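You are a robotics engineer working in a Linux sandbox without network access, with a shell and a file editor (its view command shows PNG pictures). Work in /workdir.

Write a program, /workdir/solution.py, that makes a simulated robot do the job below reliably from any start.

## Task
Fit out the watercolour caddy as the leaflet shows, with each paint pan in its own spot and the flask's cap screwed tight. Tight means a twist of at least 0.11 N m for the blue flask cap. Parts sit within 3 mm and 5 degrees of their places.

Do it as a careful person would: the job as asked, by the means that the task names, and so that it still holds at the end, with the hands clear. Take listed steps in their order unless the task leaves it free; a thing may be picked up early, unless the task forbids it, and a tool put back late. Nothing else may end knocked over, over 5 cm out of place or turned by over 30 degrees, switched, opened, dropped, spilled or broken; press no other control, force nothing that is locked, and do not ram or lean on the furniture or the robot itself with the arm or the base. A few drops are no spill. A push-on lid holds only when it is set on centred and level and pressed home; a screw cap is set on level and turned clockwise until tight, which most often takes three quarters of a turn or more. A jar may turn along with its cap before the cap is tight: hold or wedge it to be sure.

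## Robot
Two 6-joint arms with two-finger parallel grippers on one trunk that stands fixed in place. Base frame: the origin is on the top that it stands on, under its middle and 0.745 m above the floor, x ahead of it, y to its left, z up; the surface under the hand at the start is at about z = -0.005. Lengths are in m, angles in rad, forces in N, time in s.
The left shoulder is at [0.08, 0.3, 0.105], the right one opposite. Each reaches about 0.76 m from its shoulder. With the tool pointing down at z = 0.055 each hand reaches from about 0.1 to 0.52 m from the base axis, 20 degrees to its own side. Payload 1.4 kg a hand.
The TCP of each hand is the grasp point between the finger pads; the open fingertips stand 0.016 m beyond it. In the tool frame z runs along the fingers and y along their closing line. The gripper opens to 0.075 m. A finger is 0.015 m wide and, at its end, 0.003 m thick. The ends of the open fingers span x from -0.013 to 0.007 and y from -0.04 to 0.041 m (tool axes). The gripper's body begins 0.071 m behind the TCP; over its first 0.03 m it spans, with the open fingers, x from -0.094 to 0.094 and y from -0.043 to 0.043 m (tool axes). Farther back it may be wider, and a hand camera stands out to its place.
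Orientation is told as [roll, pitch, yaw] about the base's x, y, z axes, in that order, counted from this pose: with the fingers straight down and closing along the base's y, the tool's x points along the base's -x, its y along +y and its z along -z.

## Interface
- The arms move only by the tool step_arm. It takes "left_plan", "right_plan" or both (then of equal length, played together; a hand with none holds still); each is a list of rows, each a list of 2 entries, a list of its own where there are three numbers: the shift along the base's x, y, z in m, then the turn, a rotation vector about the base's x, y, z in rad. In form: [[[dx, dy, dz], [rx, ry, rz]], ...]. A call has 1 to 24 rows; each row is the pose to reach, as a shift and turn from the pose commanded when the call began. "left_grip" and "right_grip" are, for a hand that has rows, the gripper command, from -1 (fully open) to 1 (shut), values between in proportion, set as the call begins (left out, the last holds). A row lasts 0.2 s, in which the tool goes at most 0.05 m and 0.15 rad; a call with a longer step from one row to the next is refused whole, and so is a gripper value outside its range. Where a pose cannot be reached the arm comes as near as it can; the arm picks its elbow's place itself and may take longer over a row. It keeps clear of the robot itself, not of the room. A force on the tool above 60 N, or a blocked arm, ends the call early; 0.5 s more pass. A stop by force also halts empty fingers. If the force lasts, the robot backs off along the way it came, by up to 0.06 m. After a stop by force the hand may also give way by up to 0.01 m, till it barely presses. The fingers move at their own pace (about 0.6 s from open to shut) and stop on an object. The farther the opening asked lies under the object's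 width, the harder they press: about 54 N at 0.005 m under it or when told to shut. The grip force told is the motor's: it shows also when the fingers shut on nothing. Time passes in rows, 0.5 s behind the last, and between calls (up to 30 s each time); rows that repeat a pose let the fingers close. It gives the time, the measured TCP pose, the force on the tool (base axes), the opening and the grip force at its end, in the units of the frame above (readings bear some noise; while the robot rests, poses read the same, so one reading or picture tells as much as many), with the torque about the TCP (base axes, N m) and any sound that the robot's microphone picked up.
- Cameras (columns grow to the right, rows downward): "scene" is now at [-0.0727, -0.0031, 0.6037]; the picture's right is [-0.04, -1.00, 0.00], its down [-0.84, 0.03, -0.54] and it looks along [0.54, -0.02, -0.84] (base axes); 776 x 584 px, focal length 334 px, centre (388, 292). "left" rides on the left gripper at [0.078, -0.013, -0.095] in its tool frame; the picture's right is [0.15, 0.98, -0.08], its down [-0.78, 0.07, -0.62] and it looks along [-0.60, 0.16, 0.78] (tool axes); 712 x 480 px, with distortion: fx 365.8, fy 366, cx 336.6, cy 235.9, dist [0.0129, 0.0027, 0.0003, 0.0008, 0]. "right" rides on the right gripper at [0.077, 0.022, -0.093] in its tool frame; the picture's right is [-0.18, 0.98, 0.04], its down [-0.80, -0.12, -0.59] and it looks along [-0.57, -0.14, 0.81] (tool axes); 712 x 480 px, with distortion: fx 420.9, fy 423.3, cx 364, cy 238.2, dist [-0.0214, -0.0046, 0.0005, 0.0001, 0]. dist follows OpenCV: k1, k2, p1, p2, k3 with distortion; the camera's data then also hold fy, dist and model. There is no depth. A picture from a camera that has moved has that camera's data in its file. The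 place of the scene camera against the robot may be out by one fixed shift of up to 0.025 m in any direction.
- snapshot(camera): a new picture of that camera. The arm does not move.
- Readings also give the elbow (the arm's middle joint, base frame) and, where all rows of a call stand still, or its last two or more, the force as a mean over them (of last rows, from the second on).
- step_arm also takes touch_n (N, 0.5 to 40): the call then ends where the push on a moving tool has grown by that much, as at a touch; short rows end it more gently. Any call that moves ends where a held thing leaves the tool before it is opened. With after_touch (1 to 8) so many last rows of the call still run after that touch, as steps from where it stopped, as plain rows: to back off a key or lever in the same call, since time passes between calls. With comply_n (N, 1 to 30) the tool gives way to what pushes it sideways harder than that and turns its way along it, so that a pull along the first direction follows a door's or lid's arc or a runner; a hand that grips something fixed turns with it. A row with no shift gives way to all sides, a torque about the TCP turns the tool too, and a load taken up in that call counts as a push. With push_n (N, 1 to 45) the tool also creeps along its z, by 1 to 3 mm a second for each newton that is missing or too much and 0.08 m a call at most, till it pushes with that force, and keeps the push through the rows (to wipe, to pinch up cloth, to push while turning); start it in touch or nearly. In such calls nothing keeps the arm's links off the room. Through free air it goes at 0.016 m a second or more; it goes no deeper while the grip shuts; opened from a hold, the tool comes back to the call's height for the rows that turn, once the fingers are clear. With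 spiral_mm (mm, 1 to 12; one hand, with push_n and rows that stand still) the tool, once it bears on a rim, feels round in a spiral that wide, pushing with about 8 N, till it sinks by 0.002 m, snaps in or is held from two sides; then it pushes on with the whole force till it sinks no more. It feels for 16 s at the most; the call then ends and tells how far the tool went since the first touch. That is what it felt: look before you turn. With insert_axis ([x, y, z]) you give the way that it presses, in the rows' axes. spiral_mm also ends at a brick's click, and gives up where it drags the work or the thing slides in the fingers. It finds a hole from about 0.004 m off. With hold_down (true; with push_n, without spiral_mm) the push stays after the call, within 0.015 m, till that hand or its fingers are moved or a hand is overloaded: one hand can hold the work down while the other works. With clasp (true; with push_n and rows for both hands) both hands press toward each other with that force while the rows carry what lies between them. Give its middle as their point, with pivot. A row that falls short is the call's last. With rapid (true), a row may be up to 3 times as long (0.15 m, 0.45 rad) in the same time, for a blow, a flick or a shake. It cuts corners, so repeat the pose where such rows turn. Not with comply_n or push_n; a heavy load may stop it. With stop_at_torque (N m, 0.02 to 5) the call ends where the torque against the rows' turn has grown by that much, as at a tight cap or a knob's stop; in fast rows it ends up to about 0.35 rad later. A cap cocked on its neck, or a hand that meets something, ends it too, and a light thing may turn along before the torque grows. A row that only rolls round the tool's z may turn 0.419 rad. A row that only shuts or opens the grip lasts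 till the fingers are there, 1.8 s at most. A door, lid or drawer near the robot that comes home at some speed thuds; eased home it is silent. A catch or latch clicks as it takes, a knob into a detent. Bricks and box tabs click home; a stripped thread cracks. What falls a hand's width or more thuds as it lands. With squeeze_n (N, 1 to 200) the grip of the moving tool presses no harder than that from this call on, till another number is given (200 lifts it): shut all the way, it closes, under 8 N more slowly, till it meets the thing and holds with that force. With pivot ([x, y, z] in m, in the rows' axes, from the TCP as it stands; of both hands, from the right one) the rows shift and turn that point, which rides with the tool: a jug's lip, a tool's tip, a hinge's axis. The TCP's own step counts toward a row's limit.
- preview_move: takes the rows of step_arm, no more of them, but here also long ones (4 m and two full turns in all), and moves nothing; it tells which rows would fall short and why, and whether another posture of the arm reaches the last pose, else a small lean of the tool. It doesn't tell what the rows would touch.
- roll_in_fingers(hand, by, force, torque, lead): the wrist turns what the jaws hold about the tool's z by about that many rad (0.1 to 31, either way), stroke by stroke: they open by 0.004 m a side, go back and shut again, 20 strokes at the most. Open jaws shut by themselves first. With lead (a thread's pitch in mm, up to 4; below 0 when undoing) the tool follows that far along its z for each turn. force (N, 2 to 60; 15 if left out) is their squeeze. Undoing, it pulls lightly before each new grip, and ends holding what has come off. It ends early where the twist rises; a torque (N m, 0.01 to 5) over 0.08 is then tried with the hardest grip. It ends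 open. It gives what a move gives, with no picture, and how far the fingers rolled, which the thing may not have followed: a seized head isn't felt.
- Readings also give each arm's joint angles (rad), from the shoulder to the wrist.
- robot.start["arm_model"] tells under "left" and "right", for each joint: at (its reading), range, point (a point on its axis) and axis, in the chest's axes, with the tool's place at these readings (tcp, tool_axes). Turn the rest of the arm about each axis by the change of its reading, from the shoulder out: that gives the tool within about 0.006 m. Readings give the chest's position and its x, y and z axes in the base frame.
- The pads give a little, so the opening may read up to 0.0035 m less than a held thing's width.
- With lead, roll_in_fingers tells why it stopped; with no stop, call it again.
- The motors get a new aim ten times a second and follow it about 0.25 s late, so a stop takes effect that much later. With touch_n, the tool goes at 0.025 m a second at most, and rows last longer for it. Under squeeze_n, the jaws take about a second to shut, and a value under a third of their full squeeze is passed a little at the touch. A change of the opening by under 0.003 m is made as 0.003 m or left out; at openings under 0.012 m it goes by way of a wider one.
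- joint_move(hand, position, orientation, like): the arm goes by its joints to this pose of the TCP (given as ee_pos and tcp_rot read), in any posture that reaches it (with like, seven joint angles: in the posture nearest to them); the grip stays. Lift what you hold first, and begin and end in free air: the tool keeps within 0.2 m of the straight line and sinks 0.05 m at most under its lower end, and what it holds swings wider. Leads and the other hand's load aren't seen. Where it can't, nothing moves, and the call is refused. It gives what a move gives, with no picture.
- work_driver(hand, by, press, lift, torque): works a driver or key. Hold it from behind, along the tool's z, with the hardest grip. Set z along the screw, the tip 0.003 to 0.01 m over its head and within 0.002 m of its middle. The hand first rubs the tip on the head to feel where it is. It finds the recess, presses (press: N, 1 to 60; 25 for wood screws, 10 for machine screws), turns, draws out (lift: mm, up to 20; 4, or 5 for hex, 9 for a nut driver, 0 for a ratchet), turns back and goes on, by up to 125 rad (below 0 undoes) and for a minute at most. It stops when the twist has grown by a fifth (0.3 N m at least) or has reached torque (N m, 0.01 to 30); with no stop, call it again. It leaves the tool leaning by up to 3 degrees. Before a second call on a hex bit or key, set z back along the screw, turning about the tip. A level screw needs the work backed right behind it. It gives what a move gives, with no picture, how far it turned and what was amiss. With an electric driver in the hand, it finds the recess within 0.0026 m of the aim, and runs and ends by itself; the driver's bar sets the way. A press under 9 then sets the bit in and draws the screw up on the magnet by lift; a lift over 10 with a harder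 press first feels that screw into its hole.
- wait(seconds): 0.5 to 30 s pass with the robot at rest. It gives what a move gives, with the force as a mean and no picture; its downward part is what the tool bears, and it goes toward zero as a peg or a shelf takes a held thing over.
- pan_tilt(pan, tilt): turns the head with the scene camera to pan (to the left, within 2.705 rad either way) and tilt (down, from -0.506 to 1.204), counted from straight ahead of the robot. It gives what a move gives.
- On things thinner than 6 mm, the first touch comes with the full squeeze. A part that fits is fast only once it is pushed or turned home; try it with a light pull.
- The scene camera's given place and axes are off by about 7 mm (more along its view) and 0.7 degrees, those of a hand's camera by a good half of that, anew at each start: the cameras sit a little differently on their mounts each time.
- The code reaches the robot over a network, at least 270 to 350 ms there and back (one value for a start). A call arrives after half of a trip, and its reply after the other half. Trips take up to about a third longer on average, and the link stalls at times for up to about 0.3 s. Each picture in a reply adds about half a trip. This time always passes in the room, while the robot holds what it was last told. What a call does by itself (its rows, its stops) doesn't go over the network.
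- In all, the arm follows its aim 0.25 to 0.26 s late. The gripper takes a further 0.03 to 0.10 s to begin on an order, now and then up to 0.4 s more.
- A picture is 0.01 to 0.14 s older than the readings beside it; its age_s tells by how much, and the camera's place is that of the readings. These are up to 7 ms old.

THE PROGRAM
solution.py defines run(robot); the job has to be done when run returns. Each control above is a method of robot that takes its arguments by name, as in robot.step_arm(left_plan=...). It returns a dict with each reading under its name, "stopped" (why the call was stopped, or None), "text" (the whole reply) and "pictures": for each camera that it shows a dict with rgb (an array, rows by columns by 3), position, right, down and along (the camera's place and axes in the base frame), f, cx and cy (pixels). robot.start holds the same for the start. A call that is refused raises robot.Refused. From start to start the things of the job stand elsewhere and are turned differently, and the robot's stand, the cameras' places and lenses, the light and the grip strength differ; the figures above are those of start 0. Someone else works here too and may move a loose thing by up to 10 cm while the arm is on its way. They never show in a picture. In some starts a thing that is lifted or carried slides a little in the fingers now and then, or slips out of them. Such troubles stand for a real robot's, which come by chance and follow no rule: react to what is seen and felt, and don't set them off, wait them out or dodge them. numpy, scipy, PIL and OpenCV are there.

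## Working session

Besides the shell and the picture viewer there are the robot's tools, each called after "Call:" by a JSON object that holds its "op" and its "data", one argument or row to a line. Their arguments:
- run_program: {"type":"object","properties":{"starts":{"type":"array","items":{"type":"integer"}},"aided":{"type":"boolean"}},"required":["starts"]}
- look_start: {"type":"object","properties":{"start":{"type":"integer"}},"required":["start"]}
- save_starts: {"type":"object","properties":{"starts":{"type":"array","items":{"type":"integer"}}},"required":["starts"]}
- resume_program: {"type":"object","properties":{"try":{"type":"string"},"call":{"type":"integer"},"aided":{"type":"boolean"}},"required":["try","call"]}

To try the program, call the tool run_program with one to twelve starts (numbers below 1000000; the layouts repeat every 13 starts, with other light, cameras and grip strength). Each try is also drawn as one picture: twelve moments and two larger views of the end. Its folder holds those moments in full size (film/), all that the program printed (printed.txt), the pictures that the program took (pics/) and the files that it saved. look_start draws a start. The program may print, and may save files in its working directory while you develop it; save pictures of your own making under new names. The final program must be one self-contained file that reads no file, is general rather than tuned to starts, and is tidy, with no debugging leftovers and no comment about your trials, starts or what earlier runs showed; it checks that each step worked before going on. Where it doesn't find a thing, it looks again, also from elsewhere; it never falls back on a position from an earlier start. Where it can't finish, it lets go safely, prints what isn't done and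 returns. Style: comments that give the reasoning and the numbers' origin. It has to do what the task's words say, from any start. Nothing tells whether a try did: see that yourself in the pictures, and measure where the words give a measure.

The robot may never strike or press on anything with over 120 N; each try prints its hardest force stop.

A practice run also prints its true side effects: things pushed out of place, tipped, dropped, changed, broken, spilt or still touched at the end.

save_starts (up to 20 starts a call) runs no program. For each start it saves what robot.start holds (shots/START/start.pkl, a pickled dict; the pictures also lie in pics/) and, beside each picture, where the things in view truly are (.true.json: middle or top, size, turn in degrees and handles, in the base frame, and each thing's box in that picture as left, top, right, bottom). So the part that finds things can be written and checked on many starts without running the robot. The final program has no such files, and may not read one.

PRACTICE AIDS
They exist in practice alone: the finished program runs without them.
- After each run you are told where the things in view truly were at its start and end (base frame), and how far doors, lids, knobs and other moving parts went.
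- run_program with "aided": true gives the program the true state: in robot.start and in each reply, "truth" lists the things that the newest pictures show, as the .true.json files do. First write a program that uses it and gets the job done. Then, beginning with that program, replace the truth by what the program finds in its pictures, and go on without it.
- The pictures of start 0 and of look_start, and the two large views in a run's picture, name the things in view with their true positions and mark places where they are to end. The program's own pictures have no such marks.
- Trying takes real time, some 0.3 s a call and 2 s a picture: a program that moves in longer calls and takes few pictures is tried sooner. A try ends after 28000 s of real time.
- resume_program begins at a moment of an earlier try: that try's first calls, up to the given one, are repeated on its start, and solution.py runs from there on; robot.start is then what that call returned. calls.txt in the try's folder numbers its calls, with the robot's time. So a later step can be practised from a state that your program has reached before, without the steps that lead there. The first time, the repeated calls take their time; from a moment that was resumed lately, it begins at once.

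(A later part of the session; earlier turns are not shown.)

View /workdir/runs/003_start3/film.png

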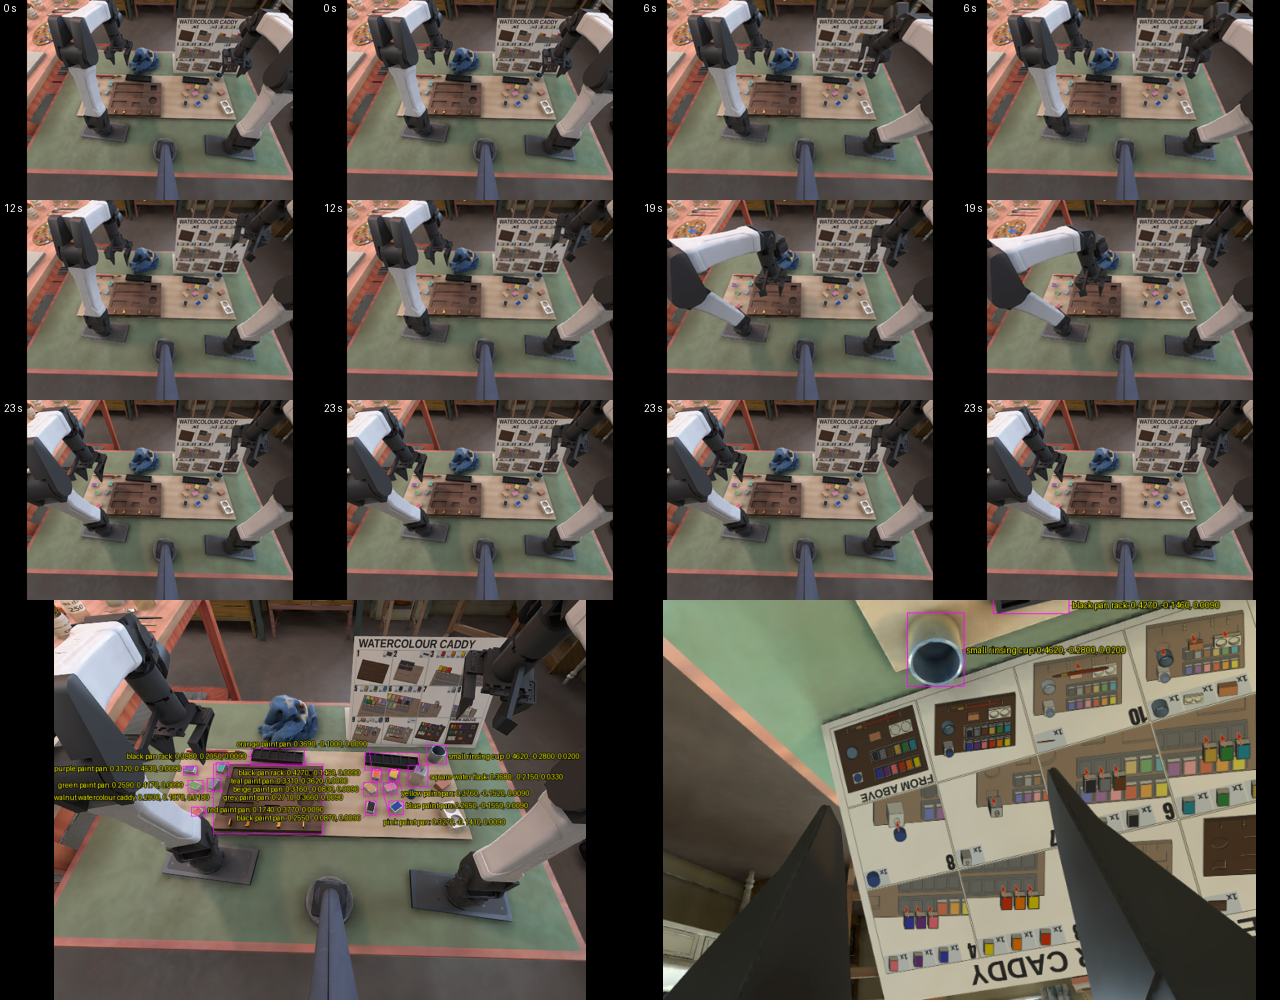

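```bash
cd /workdir; python3 -c "
import cv2,numpy as np
P='runs/003_start3/pics/'
f=lambda n:cv2.resize(cv2.imread(P+n+'.png')[::-1,::-1],None,fx=1.4,fy=1.4,interpolation=cv2.INTER_CUBIC)
cv2.imwrite('v/a.jpg',np.vstack([np.hstack([f('009_right'),f('007_right')]),np.hstack([f('011_right'),f('014_right')])]),[1,93])
cv2.imwrite('v/b.jpg',np.vstack([np.hstack([f('018_left'),f('021_left')]),np.hstack([f('023_left'),f('002_right')])]),[1,93])
"; grep -E "out of reach" runs/003_start3/printed.txt
```

```text
---- 1.110785722732544 ['stopped', 'text', 'time_s', 'left_ee_pos', 'left_tcp_rot', 'left_wrist_force', 'left_moment', 'left_opening', 'left_grasp_force', 'left_joint angles', 'left_elbow', 'right_ee_pos', 'right_tcp_rot', 'right_wrist_force', 'right_moment', 'right_opening', 'right_grasp_force', 'right_joint angles', 'right_elbow', 'right hand out of reach, approached as far as the arm can', "right joints allow a turn about the tool's z of", 'chest position', 'chest axes', 'head pan, tilt', 'truth', 'pictures'] []
right hand out of reach, approached as far as the arm can: row 2 (row 2: joint 4 at its end (1 is at the shoulder); short by 0.029 m and 0.0 rad)
---- 1.47822904586792 ['stopped', 'text', 'time_s', 'left_ee_pos', 'left_tcp_rot', 'left_wrist_force', 'left_moment', 'left_opening', 'left_grasp_force', 'left_joint angles', 'left_elbow', 'right_ee_pos', 'right_tcp_rot', 'right_wrist_force', 'right_moment', 'right_opening', 'right_grasp_force', 'right_joint angles', 'right_elbow', 'right hand out of reach, approached as far as the arm can', "right joints allow a turn about the tool's z of", 'chest position', 'chest axes', 'head pan, tilt', 'truth', 'pictures'] []
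right hand out of reach, approached as far as the arm can: row 3 (row 3: joint 4 at its end (1 is at the shoulder); short by 0.024 m and 0.105 rad)
---- 1.4993171691894531 ['stopped', 'text', 'time_s', 'left_ee_pos', 'left_tcp_rot', 'left_wrist_force', 'left_moment', 'left_opening', 'left_grasp_force', 'left_joint angles', 'left_elbow', 'left hand out of reach, approached as far as the arm can', 'right_ee_pos', 'right_tcp_rot', 'right_wrist_force', 'right_moment', 'right_opening', 'right_grasp_force', 'right_joint angles', 'right_elbow', "left joints allow a turn about the tool's z of", 'chest position', 'chest axes', 'head pan, tilt', 'truth', 'pictures'] []
left hand out of reach, approached as far as the arm can: row 3 (row 3: joint 4 at its end (1 is at the shoulder); short by 0.019 m and 0.035 rad)
```

View /workdir/v/a.jpg

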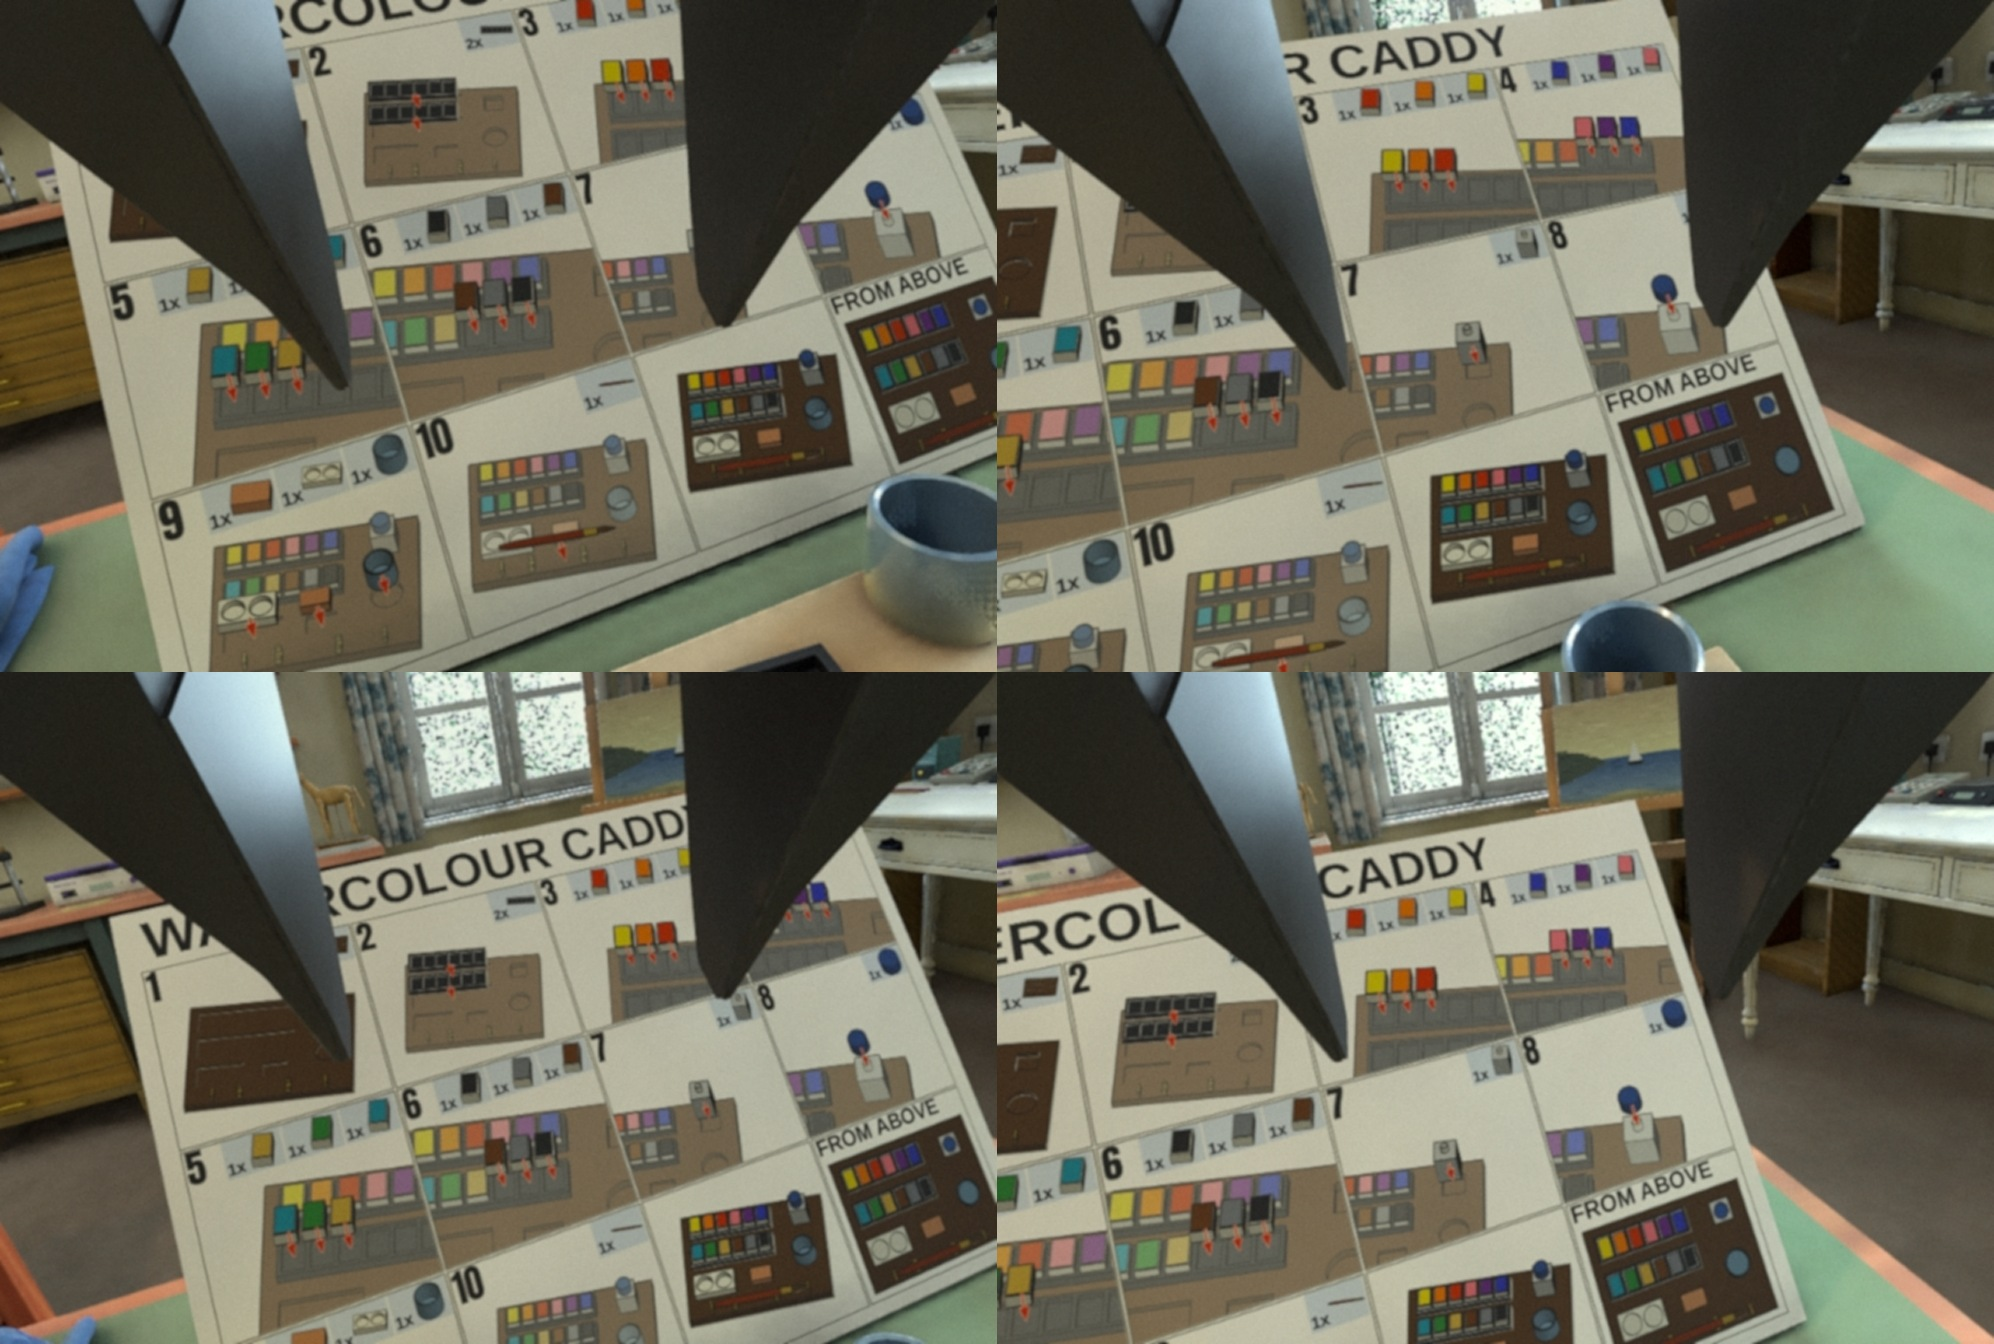

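View /workdir/v/b.jpg

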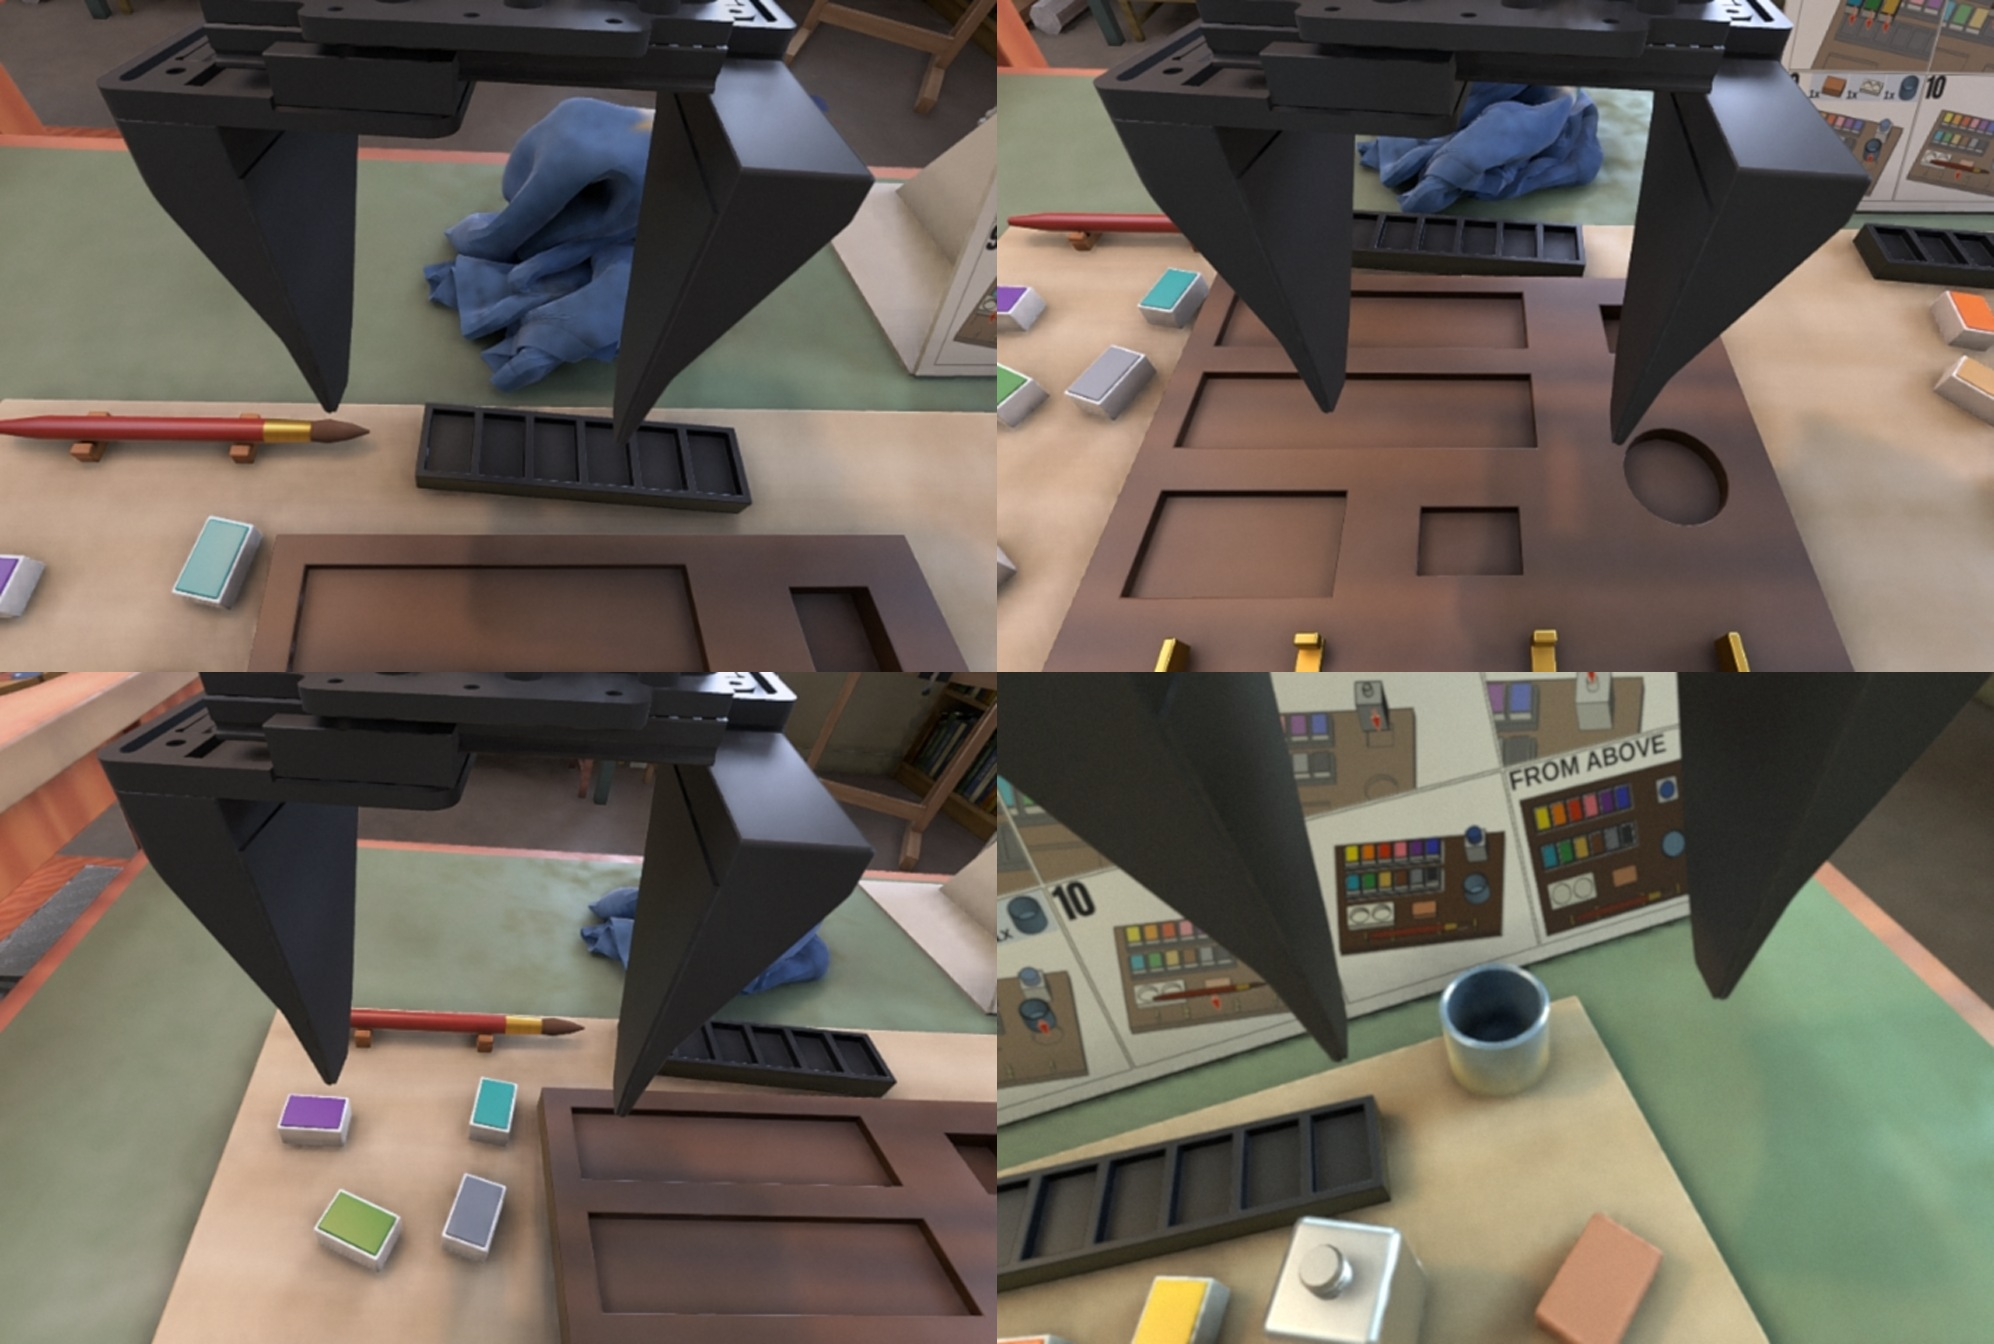

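```bash
cd /workdir; mkdir -p dev; cat > dev/base.py <<'EOF'
import numpy as np, time, pickle, os, cv2
from scipy.spatial.transform import Rotation as Rot
np.set_printoptions(precision=4,suppress=True,linewidth=200)
DOWN=np.diag([-1.,1,-1])
def rv(v): return cv2.Rodrigues(np.asarray(v,float))[0]
def vr(R): return Rot.from_matrix(R).as_rotvec()
def T_(R,p):
    T=np.eye(4); T[:3,:3]=R; T[:3,3]=p; return T
def inv(T): return T_(T[:3,:3].T,-T[:3,:3].T@T[:3,3])
def pose(p,rpy): return T_(Rot.from_euler('xyz',rpy).as_matrix()@DOWN,p)
def tool(p,yaw=0,lean=0,side=0): return T_(rv([0,0,yaw])@rv([0,lean,0])@rv([side,0,0])@DOWN,p)
def rd(r,h): return pose(r[h+'_ee_pos'],r[h+'_tcp_rot'])
def orth(R):
    u,s,v=np.linalg.svd(R); return u@v
def campose(p): return T_(orth(np.array([p['right'],p['down'],p['along']]).T),p['position'])
J=[0,1,3,4,5,6]
class Kin:
    def __init__(s,start,h):
        m=start['arm_model'][h]; c=np.array(start['chest position'])
        s.q0=np.array(m['at'])[J]; s.lim=np.array(m['range'])[J]
        s.pt=np.array(m['point'])[J]+c; a=np.array(m['axis'])[J]; s.ax=a/np.linalg.norm(a,axis=1)[:,None]
        s.T0=T_(orth(np.array(m['tool_axes']).T),np.array(m['tcp'])+c)
    def fk(s,q,jac=False):
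        T=np.eye(4); A=[];P=[]
        for i in range(6):
            A.append(T[:3,:3]@s.ax[i]); P.append(T[:3,:3]@s.pt[i]+T[:3,3])
            R=rv(s.ax[i]*(q[i]-s.q0[i])); T=T@T_(R,s.pt[i]-R@s.pt[i])
        T=T@s.T0
        if not jac: return T
        A=np.array(A);P=np.array(P)
        return T,np.vstack([np.cross(A,T[:3,3]-P).T,A.T]),P
    def ik(s,G,q=None):
        q=s.q0.copy() if q is None else np.array(q,float)
        for it in range(60):
            T,Jc,_=s.fk(q,True); e=np.r_[G[:3,3]-T[:3,3],vr(G[:3,:3]@T[:3,:3].T)]
            if np.abs(e).max()<1e-6: break
            d=np.linalg.solve(Jc.T@Jc+1e-6*np.eye(6),Jc.T@e); q+=d*min(1,0.4/np.abs(d).max())
        ok=np.abs(e).max()<1e-4 and (q>s.lim[:,0]+0.02).all() and (q<s.lim[:,1]-0.02).all()
        return q,ok
class Rec:
    def __init__(s,robot): s.r=robot; s.start=robot.start; s.Refused=robot.Refused; s.log=[('start',{},s.strip(robot.start))]
    def strip(s,r): 
        o={k:v for k,v in r.items() if k!='pictures'}
        o['pictures']={c:{k:(v if k!='rgb' else cv2.imencode('.png',np.asarray(v))[1]) for k,v in p.items()} for c,p in r.get('pictures',{}).items()}
        return o
    def __getattr__(s,n):
        def f(**kw):
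            r=getattr(s.r,n)(**kw); s.log.append((n,kw,s.strip(r))); return r
        return f
    def note(s,*a): s.log.append(('note',a,None))
    def save(s): pickle.dump(s.log,open('log.pkl','wb'))
class Hand:
    def __init__(s,robot,h):
        s.r=robot;s.h=h;s.k=Kin(robot.start,h);s.last=robot.start;s.cmd=rd(robot.start,h)
    def rows(s,Ts,**kw):
        rows=[[list(T[:3,3]-s.cmd[:3,3]),list(vr(T[:3,:3]@s.cmd[:3,:3].T))] for T in Ts]
        s.last=s.r.step_arm(**{s.h+'_plan':rows},**kw); s.cmd=Ts[-1].copy()
        if 'out of reach' in s.last['text']: print([l for l in s.last['text'].split('\n') if 'out of reach' in l])
        s.r.note('cmd',s.h,Ts)
        return s.last
    def line(s,A,G,step=0.035,turn=0.13):
        d=G[:3,3]-A[:3,3]; w=vr(G[:3,:3]@A[:3,:3].T)
        n=int(max(1,np.ceil(np.linalg.norm(d)/step),np.ceil(np.linalg.norm(w)/turn)))
        return [T_(rv(w*(i+1)/n)@A[:3,:3],A[:3,3]+d*(i+1)/n) for i in range(n)]
    def go(s,G,hold=0,**kw): return s.rows(s.line(s.cmd,G)+[G]*hold,**kw)
    def now(s): return rd(s.last,s.h)
    def err(s):
        T=s.now(); return np.r_[(T[:3,3]-s.cmd[:3,3])*1e3,np.degrees(vr(T[:3,:3]@s.cmd[:3,:3].T))].round(1)
    def qerr(s):
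        q,_=s.k.ik(s.cmd,np.array(s.last[s.h+'_joint angles'])[J]); q2,_=s.k.ik(s.now(),q); return ((q2-q)*1e3).round(1)
def load(path):
    L=pickle.load(open(path,'rb'))
    for n,kw,r in L:
        if r:
            for p in r['pictures'].values(): p['rgb']=cv2.imdecode(p['rgb'],1)
    return L
EOF
cat > dev/e1.py <<'EOF'
def run(robot):
    R=Rec(robot); H=Hand(R,'left')
    def rep(tag): print(tag,H.last['time_s'],H.now()[:3,3],H.err(),H.qerr(),H.last['left_wrist_force'])
    G=tool([0.3,0.2,0.09],-1.5); H.go(G); rep('go')
    H.last=R.wait(seconds=1); rep('wait')
    for ax in range(3):
        for sg in [1]*6+[-1]*10+[1]*4:
            G=H.cmd.copy(); G[ax,3]+=sg*0.0015; H.go(G); rep(f'ax{ax} {sg}')
    G=H.cmd.copy(); q,_=H.k.ik(G,np.array(H.last['left_joint angles'])[J])
    rng=np.random.default_rng(0)
    for k in range(12):
        A=G.copy(); A[:3,3]+=rng.uniform(-.03,.03,3); H.go(A)
        if k<4: H.go(G); rep('plain')
        else:
            amp=np.array([1,1,-1,1,1,1])*np.array([.012,.012,.012,.025,.025,.025])*(1 if k<8 else 2)
            H.rows(H.line(H.cmd,G)+[H.k.fk(q+amp*a) for a in [1,-.85,.7,-.55,.4,-.25,.1,0]]); rep('dither')
    R.save()
EOF
cat dev/base.py dev/e1.py > solution.py
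python3 - <<'EOF'
import sys; sys.path.insert(0,'dev')
from base import *
s=pickle.load(open('shots/3/start.pkl','rb')); k=Kin(s,'left')
print(k.fk([0.543,-0.133,1.958,1.332,1.555,0.545]), pose([0.2147, 0.1773, 0.1237],[-0.005, 0.021, 0.0]))
for lean in [0,-0.2,-0.4]:
  print('lean',lean)
  for z in [0.03,0.06,0.09,0.12,0.15,0.18]:
    print(z,[round(r,2) for r in np.arange(0.04,0.65,0.01) if k.ik(tool([0.06+r,0.3,z],0,lean))[1]][::1][0::1][:1],[round(r,2) for r in np.arange(0.04,0.65,0.01) if k.ik(tool([0.06+r,0.3,z],0,lean))[1]][-1:])
EOF
```

```text
[[-0.9998 -0.0023 -0.0214  0.2145]
 [-0.0021  1.     -0.0056  0.1771]
 [ 0.0214 -0.0055 -0.9998  0.1239]
 [ 0.      0.      0.      1.    ]] [[-0.9998 -0.0001 -0.021   0.2147]
 [ 0.      1.     -0.005   0.1773]
 [ 0.021  -0.005  -0.9998  0.1237]
 [ 0.      0.      0.      1.    ]]
lean 0
0.03 [np.float64(0.04)] [np.float64(0.45)]
0.06 [np.float64(0.04)] [np.float64(0.44)]
0.09 [np.float64(0.04)] [np.float64(0.41)]
0.12 [np.float64(0.07)] [np.float64(0.38)]
0.15 [np.float64(0.12)] [np.float64(0.33)]
0.18 [] []
lean -0.2
0.03 [np.float64(0.04)] [np.float64(0.51)]
0.06 [np.float64(0.04)] [np.float64(0.5)]
0.09 [np.float64(0.04)] [np.float64(0.48)]
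0.12 [np.float64(0.06)] [np.float64(0.46)]
0.15 [np.float64(0.08)] [np.float64(0.43)]
0.18 [np.float64(0.12)] [np.float64(0.39)]
lean -0.4
0.03 [np.float64(0.04)] [np.float64(0.56)]
0.06 [np.float64(0.04)] [np.float64(0.55)]
0.09 [np.float64(0.04)] [np.float64(0.53)]
0.12 [np.float64(0.05)] [np.float64(0.52)]
0.15 [np.float64(0.07)] [np.float64(0.5)]
0.18 [np.float64(0.09)] [np.float64(0.48)]
```

Call:
{"op": "run_program", "data": {
  "starts": [3,4],
  "aided": true
}}

```text
start 3: the program ran to its end; ended at 112 s after 86 calls; force stops 0; side effects: none; picture: runs/004_start3/film.png
truly, at the start (base frame, m): walnut watercolour caddy middle [0.253, 0.187, 0.018], turned -84.0 degrees; black pan rack middle [0.398, 0.205, 0.009], turned 92.0 degrees; black pan rack middle [0.427, -0.146, 0.009], turned -90.0 degrees; yellow paint pan middle [0.376, -0.152, 0.009], turned -105.0 degrees; orange paint pan middle [0.369, -0.1, 0.009], turned -97.0 degrees; pink paint pan middle [0.327, -0.141, 0.009], turned 31.0 degrees; blue paint pan middle [0.265, -0.155, 0.009], turned 44.0 degrees; teal paint pan middle [0.331, 0.362, 0.009], turned -95.0 degrees; green paint pan middle [0.259, 0.417, 0.009], turned -17.0 degrees; beige paint pan middle [0.316, -0.083, 0.009], turned 137.0 degrees; grey paint pan middle [0.271, 0.366, 0.009], turned 78.0 degrees; black paint pan middle [0.255, -0.087, 0.009], turned 81.0 degrees; square water flask middle [0.368, -0.215, 0.033], turned 70.0 degrees; small rinsing cup middle [0.462, -0.28, 0.02], turned 60.0 degrees; twin mixing dish middle [0.26, -0.305, 0.01], turned 21.0 degrees; pink block eraser middle [0.358, -0.291, 0.01], turned -48.0 degrees
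truly, at the end (base frame, m): walnut watercolour caddy middle [0.253, 0.187, 0.018], turned -84.0 degrees; black pan rack middle [0.398, 0.205, 0.009], turned 92.0 degrees; black pan rack middle [0.427, -0.146, 0.009], turned -90.0 degrees; yellow paint pan middle [0.376, -0.152, 0.009], turned -105.0 degrees; orange paint pan middle [0.369, -0.1, 0.009], turned -97.0 degrees; red paint pan middle [0.174, 0.377, 0.009], turned -120.0 degrees; pink paint pan middle [0.327, -0.141, 0.009], turned 31.0 degrees; purple paint pan middle [0.312, 0.453, 0.009], turned -176.0 degrees; blue paint pan middle [0.265, -0.155, 0.009], turned 44.0 degrees; teal paint pan middle [0.331, 0.362, 0.009], turned -95.0 degrees; green paint pan middle [0.259, 0.417, 0.009], turned -17.0 degrees; beige paint pan middle [0.316, -0.083, 0.009], turned 137.0 degrees; grey paint pan middle [0.271, 0.366, 0.009], turned 78.0 degrees; black paint pan middle [0.255, -0.087, 0.009], turned 81.0 degrees; square water flask middle [0.368, -0.215, 0.033], turned 70.0 degrees; small rinsing cup middle [0.462, -0.28, 0.02], turned 60.0 degrees
1979 0.0914] [-1.5 -2.1  1.4 -0.4  0.7  0.1] [  1.5   3.8 -10.8  12.8 -12.6   3.4] [-0.6, -0.4, 0.2]
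ax2 -1 63.8 [0.2984 0.1983 0.0897] [-1.6 -1.7  1.2 -0.4  0.7  0.1] [  0.5   2.8  -8.9  12.  -12.6   2.4] [0.1, -0.1, -0.4]
ax2 -1 64.8 [0.2981 0.1983 0.0885] [-1.9 -1.7  1.5 -0.4  0.7  0.1] [  1.    1.6  -8.9  13.1 -12.6   2.9] [-0.3, 0.2, -0.5]
ax2 -1 65.9 [0.2986 0.1979 0.0879] [-1.4 -2.1  2.4 -0.4  0.6  0.1] [  1.7   2.6 -13.6  16.  -12.    3.6] [-0.3, 0.0, 0.8]
ax2 -1 67.0 [0.298  0.1979 0.0865] [-2.  -2.1  2.5 -0.4  0.6  0.1] [  2.7   0.5 -11.8  16.3 -12.    4.7] [0.3, -0.2, 0.8]
ax2 1 68.2 [0.298  0.1984 0.0865] [-2.  -1.6  1.  -0.4  0.7  0.1] [  0.9   1.3  -6.6  11.1 -12.6   2.8] [1.2, -0.2, -0.5]
ax2 1 69.3 [0.2976 0.1983 0.0866] [-2.4 -1.7 -0.4 -0.5  0.8  0.1] [  1.2   2.6  -2.3   7.2 -13.7   3.1] [-0.9, 0.9, -1.3]
ax2 1 70.3 [0.2976 0.1986 0.0865] [-2.4 -1.4 -2.  -0.3  0.8  0.2] [  1.2   4.2   2.8   1.6 -12.1   4.1] [-1.1, 0.0, -0.6]
ax2 1 71.4 [0.2984 0.1984 0.0877] [-1.6 -1.6 -2.3 -0.4  0.7  0.2] [  0.1   4.8   3.   -1.9 -12.6   3. ] [-1.0, 0.4, -0.8]
plain 73.6 [0.299  0.1991 0.0836] [-1.  -0.9 -6.4  0.   1.4  0.2] [ -2.8  21.8   3.1  -4.  -12.    0.1] [0.3, -0.9, -0.9]
plain 76.2 [0.2944 0.201  0.0904] [-5.6  1.   0.4 -0.2  1.1  0.1] [ -0.4  -7.1   5.6  15.9 -12.5   0.5] [-0.2, 0.1, -1.0]
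plain 78.2 [0.2965 0.2006 0.0902] [-3.5  0.6  0.2 -0.4  0.8 -0. ] [ -3.1  -5.4   3.9   9.6 -12.9  -3.2] [-0.2, 0.6, -0.1]
plain 80.8 [0.2965 0.2008 0.0824] [-3.5  0.8 -7.6 -0.2  1.  -0.1] [ -3.    4.2  25.9 -16.4 -11.8  -4.1] [0.0, 1.0, -2.0]
dither 85.2 [0.2998 0.1996 0.0891] [-0.2 -0.4 -0.9  0.3  0.3 -0.1] [ 2.4  6.9 -2.8  2.8  1.3  1.4] [1.6, -0.3, 0.0]
dither 89.1 [0.2988 0.2005 0.0903] [-1.2  0.5  0.3  0.2  0.  -0.1] [ 2.2 -3.5  3.   2.2  2.5  1.2] [-0.7, 0.8, 0.2]
dither 92.8 [0.299  0.2002 0.0894] [-1.   0.2 -0.6  0.1  0.  -0.2] [ 2.4 -2.6  5.5 -1.8  1.6 -0.6] [-0.6, 0.8, -0.2]
dither 96.6 [0.2976 0.2012 0.09  ] [-2.4  1.2 -0.   0.2  0.2 -0.1] [ 1.5 -5.2  6.2  4.6  1.  -0.5] [-0.2, 0.1, 0.2]
dither 100.5 [0.3005 0.2006 0.0896] [ 0.5  0.6 -0.4  0.2  0.1 -0.2] [-1.7  3.4 -1.4  1.4  1.3 -4.7] [-0.8, 1.8, 0.1]
dither 104.3 [0.3003 0.2002 0.0886] [ 0.3  0.2 -1.4  0.1  0.1  0.2] [-1.2  4.5  1.2 -2.9  0.5  2.8] [0.0, 0.1, 0.4]
dither 108.2 [0.2994 0.2019 0.089 ] [-0.6  1.9 -1.   0.1  0.4  0.3] [-6.2  2.7  1.8  3.  -1.5 -0.2] [0.4, -0.4, -0.3]
dither 112.0 [0.2997 0.2006 0.0898] [-0.3  0.6 -0.2  0.2  0.3 -0.2] [-1.1  2.8 -1.6  4.6 -0.3 -5.1] [-1.2, 0.6, -1.0]

start 4: the program ran to its end; ended at 108 s after 86 calls; force stops 0; side effects: none; picture: runs/004_start4/film.png
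truly, at the start (base frame, m): walnut watercolour caddy middle [0.259, 0.173, 0.021], turned -86.0 degrees; black pan rack middle [0.403, 0.183, 0.013], turned 85.0 degrees; black pan rack middle [0.449, -0.18, 0.013], turned 91.0 degrees; yellow paint pan middle [0.326, 0.347, 0.013], turned -82.0 degrees; red paint pan middle [0.313, -0.14, 0.013], turned 95.0 degrees; pink paint pan middle [0.315, 0.407, 0.013], turned 0.0 degrees; purple paint pan middle [0.383, -0.115, 0.013], turned 87.0 degrees; blue paint pan middle [0.275, -0.181, 0.013], turned -13.0 degrees; green paint pan middle [0.25, -0.12, 0.013], turned 68.0 degrees; beige paint pan middle [0.391, -0.152, 0.013], turned 107.0 degrees; brown paint pan middle [0.319, -0.184, 0.013], turned -169.0 degrees; grey paint pan middle [0.25, 0.376, 0.013], turned 160.0 degrees; black paint pan middle [0.191, 0.344, 0.013], turned 147.0 degrees; square water flask middle [0.368, -0.228, 0.035], turned -121.0 degrees; small rinsing cup middle [0.457, -0.293, 0.023], turned -118.0 degrees; twin mixing dish middle [0.274, -0.348, 0.014], turned -149.0 degrees
truly, at the end (base frame, m): walnut watercolour caddy middle [0.259, 0.173, 0.021], turned -86.0 degrees; black pan rack middle [0.403, 0.183, 0.013], turned 85.0 degrees; black pan rack middle [0.449, -0.18, 0.013], turned 91.0 degrees; yellow paint pan middle [0.326, 0.347, 0.013], turned -82.0 degrees; orange paint pan middle [0.256, 0.434, 0.013], turned -69.0 degrees; red paint pan middle [0.313, -0.14, 0.013], turned 95.0 degrees; pink paint pan middle [0.315, 0.407, 0.013], turned 0.0 degrees; purple paint pan middle [0.383, -0.115, 0.013], turned 87.0 degrees; blue paint pan middle [0.275, -0.181, 0.013], turned -13.0 degrees; green paint pan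 middle [0.25, -0.12, 0.013], turned 68.0 degrees; beige paint pan middle [0.391, -0.152, 0.013], turned 107.0 degrees; brown paint pan middle [0.319, -0.184, 0.013], turned -169.0 degrees; grey paint pan middle [0.25, 0.376, 0.013], turned 160.0 degrees; black paint pan middle [0.191, 0.344, 0.013], turned 147.0 degrees; square water flask middle [0.368, -0.228, 0.035], turned -121.0 degrees; small rinsing cup middle [0.457, -0.293, 0.023], turned -118.0 degrees
 -11.8  13.7  -8.2   0.9] [0.6, -1.6, 0.6]
ax2 -1 60.4 [0.2985 0.1987 0.0913] [-1.5 -1.3  1.3 -0.1  0.6 -0.1] [ 2.9  3.7 -9.2 13.2 -6.5  1.9] [0.1, 0.5, 0.5]
ax2 -1 61.4 [0.2982 0.1988 0.0901] [-1.8 -1.2  1.6 -0.2  0.6 -0.1] [ 2.2  1.2 -8.2 13.5 -8.2  1.2] [0.5, 0.6, 0.2]
ax2 -1 62.5 [0.2986 0.1986 0.089 ] [-1.4 -1.4  2.  -0.2  0.5 -0.1] [  2.4   1.9 -10.5  14.3  -7.6   1.4] [0.5, -0.7, 0.3]
ax2 -1 63.6 [0.2984 0.1988 0.0871] [-1.6 -1.2  1.6 -0.2  0.5 -0.1] [ 2.2  1.  -8.  12.7 -7.6  1.1] [0.3, -0.7, -0.2]
ax2 -1 64.6 [0.2984 0.1987 0.0864] [-1.6 -1.3  2.4 -0.2  0.5 -0.1] [  2.5   0.7 -10.9  15.9  -7.6   1.4] [0.1, -0.3, 0.2]
ax2 1 65.7 [0.2983 0.1987 0.0865] [-1.7 -1.3  1.  -0.2  0.5 -0.1] [ 2.6  1.3 -5.9 10.3 -7.6  1.6] [-0.2, -0.2, -0.1]
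ax2 1 66.7 [0.2983 0.1987 0.0865] [-1.7 -1.3 -0.5 -0.2  0.5 -0.1] [ 2.6  2.2 -0.9  4.3 -7.6  1.6] [-0.1, -0.3, -0.3]
ax2 1 67.8 [0.2981 0.1988 0.0866] [-1.9 -1.2 -1.9 -0.2  0.5 -0.1] [ 2.7  2.3  4.8 -1.3 -7.6  1.7] [-0.7, 0.3, -0.6]
ax2 1 68.8 [0.2982 0.1986 0.0869] [-1.8 -1.4 -3.1 -0.2  0.5 -0.1] [ 3.1  3.7  8.1 -6.1 -7.6  2.1] [-0.7, -0.4, -0.8]
plain 71.0 [0.2982 0.198  0.0831] [-1.8 -2.  -6.9  0.2  1.1 -0.2] [ 5.2 18.3  9.2 -9.6 -7.6  2.1] [0.7, 0.2, -0.1]
plain 73.5 [0.2945 0.2017 0.0896] [-5.5  1.7 -0.4  0.   0.9 -0.1] [ 0.5 -8.  10.4 11.8 -7.5 -0.6] [-1.0, 1.0, -0.2]
plain 75.6 [0.297  0.2022 0.0906] [-3.   2.2  0.6 -0.2  0.7 -0.2] [-6.  -6.8  4.4 11.2 -8.4 -9.1] [-1.6, 1.1, -0.6]
plain 78.1 [0.3001 0.2    0.0846] [ 0.1  0.  -5.4 -0.1  0.8 -0.2] [-4.6 13.7  7.2 -9.4 -7.9 -7.6] [0.2, 0.7, -1.6]
dither 82.2 [0.2989 0.1997 0.0888] [-1.1 -0.3 -1.2  0.1  0.3 -0.1] [ 2.4  2.3  2.8  0.2 -1.2  0.4] [-0.9, -0.2, 0.2]
dither 85.9 [0.2998 0.2007 0.0901] [-0.2  0.7  0.1  0.1  0.  -0.1] [-1.2 -1.6  1.5  0.7  0.8 -2.2] [-0.3, 0.8, -0.8]
dither 89.6 [0.2998 0.1995 0.0892] [-0.2 -0.5 -0.8  0.1 -0.  -0.2] [ 3.4  0.7  2.8 -3.2  2.2  0.4] [1.0, -0.3, 0.3]
dither 93.4 [0.2984 0.2004 0.0897] [-1.6  0.4 -0.3  0.2  0.2 -0.2] [ 2.4 -2.3  4.2  2.3  0.8 -0.6] [-0.8, -0.3, -0.8]
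dither 97.1 [0.2995 0.2006 0.0887] [-0.5  0.6 -1.3  0.3  0.3  0.1] [-0.3  4.6  1.3  1.1  1.3  0.7] [-0.1, -0.8, 0.5]
dither 100.8 [0.3001 0.1993 0.0887] [ 0.1 -0.7 -1.3  0.2  0.2 -0.1] [ 2.5  6.2 -0.7 -1.2  0.8  1.5] [-0.6, 0.9, 0.3]
dither 104.5 [0.2996 0.2    0.0891] [-0.4 -0.  -0.9  0.2  0.2  0.1] [ 0.7  4.  -0.   1.1  0.2  1.7] [-1.1, 0.8, -0.7]
dither 108.3 [0.2997 0.1997 0.0886] [-0.3 -0.3 -1.4  0.3  0.3 -0.1] [ 2.3  6.7 -0.6  0.8  1.3  1.3] [1.4, -0.7, 0.2]
```

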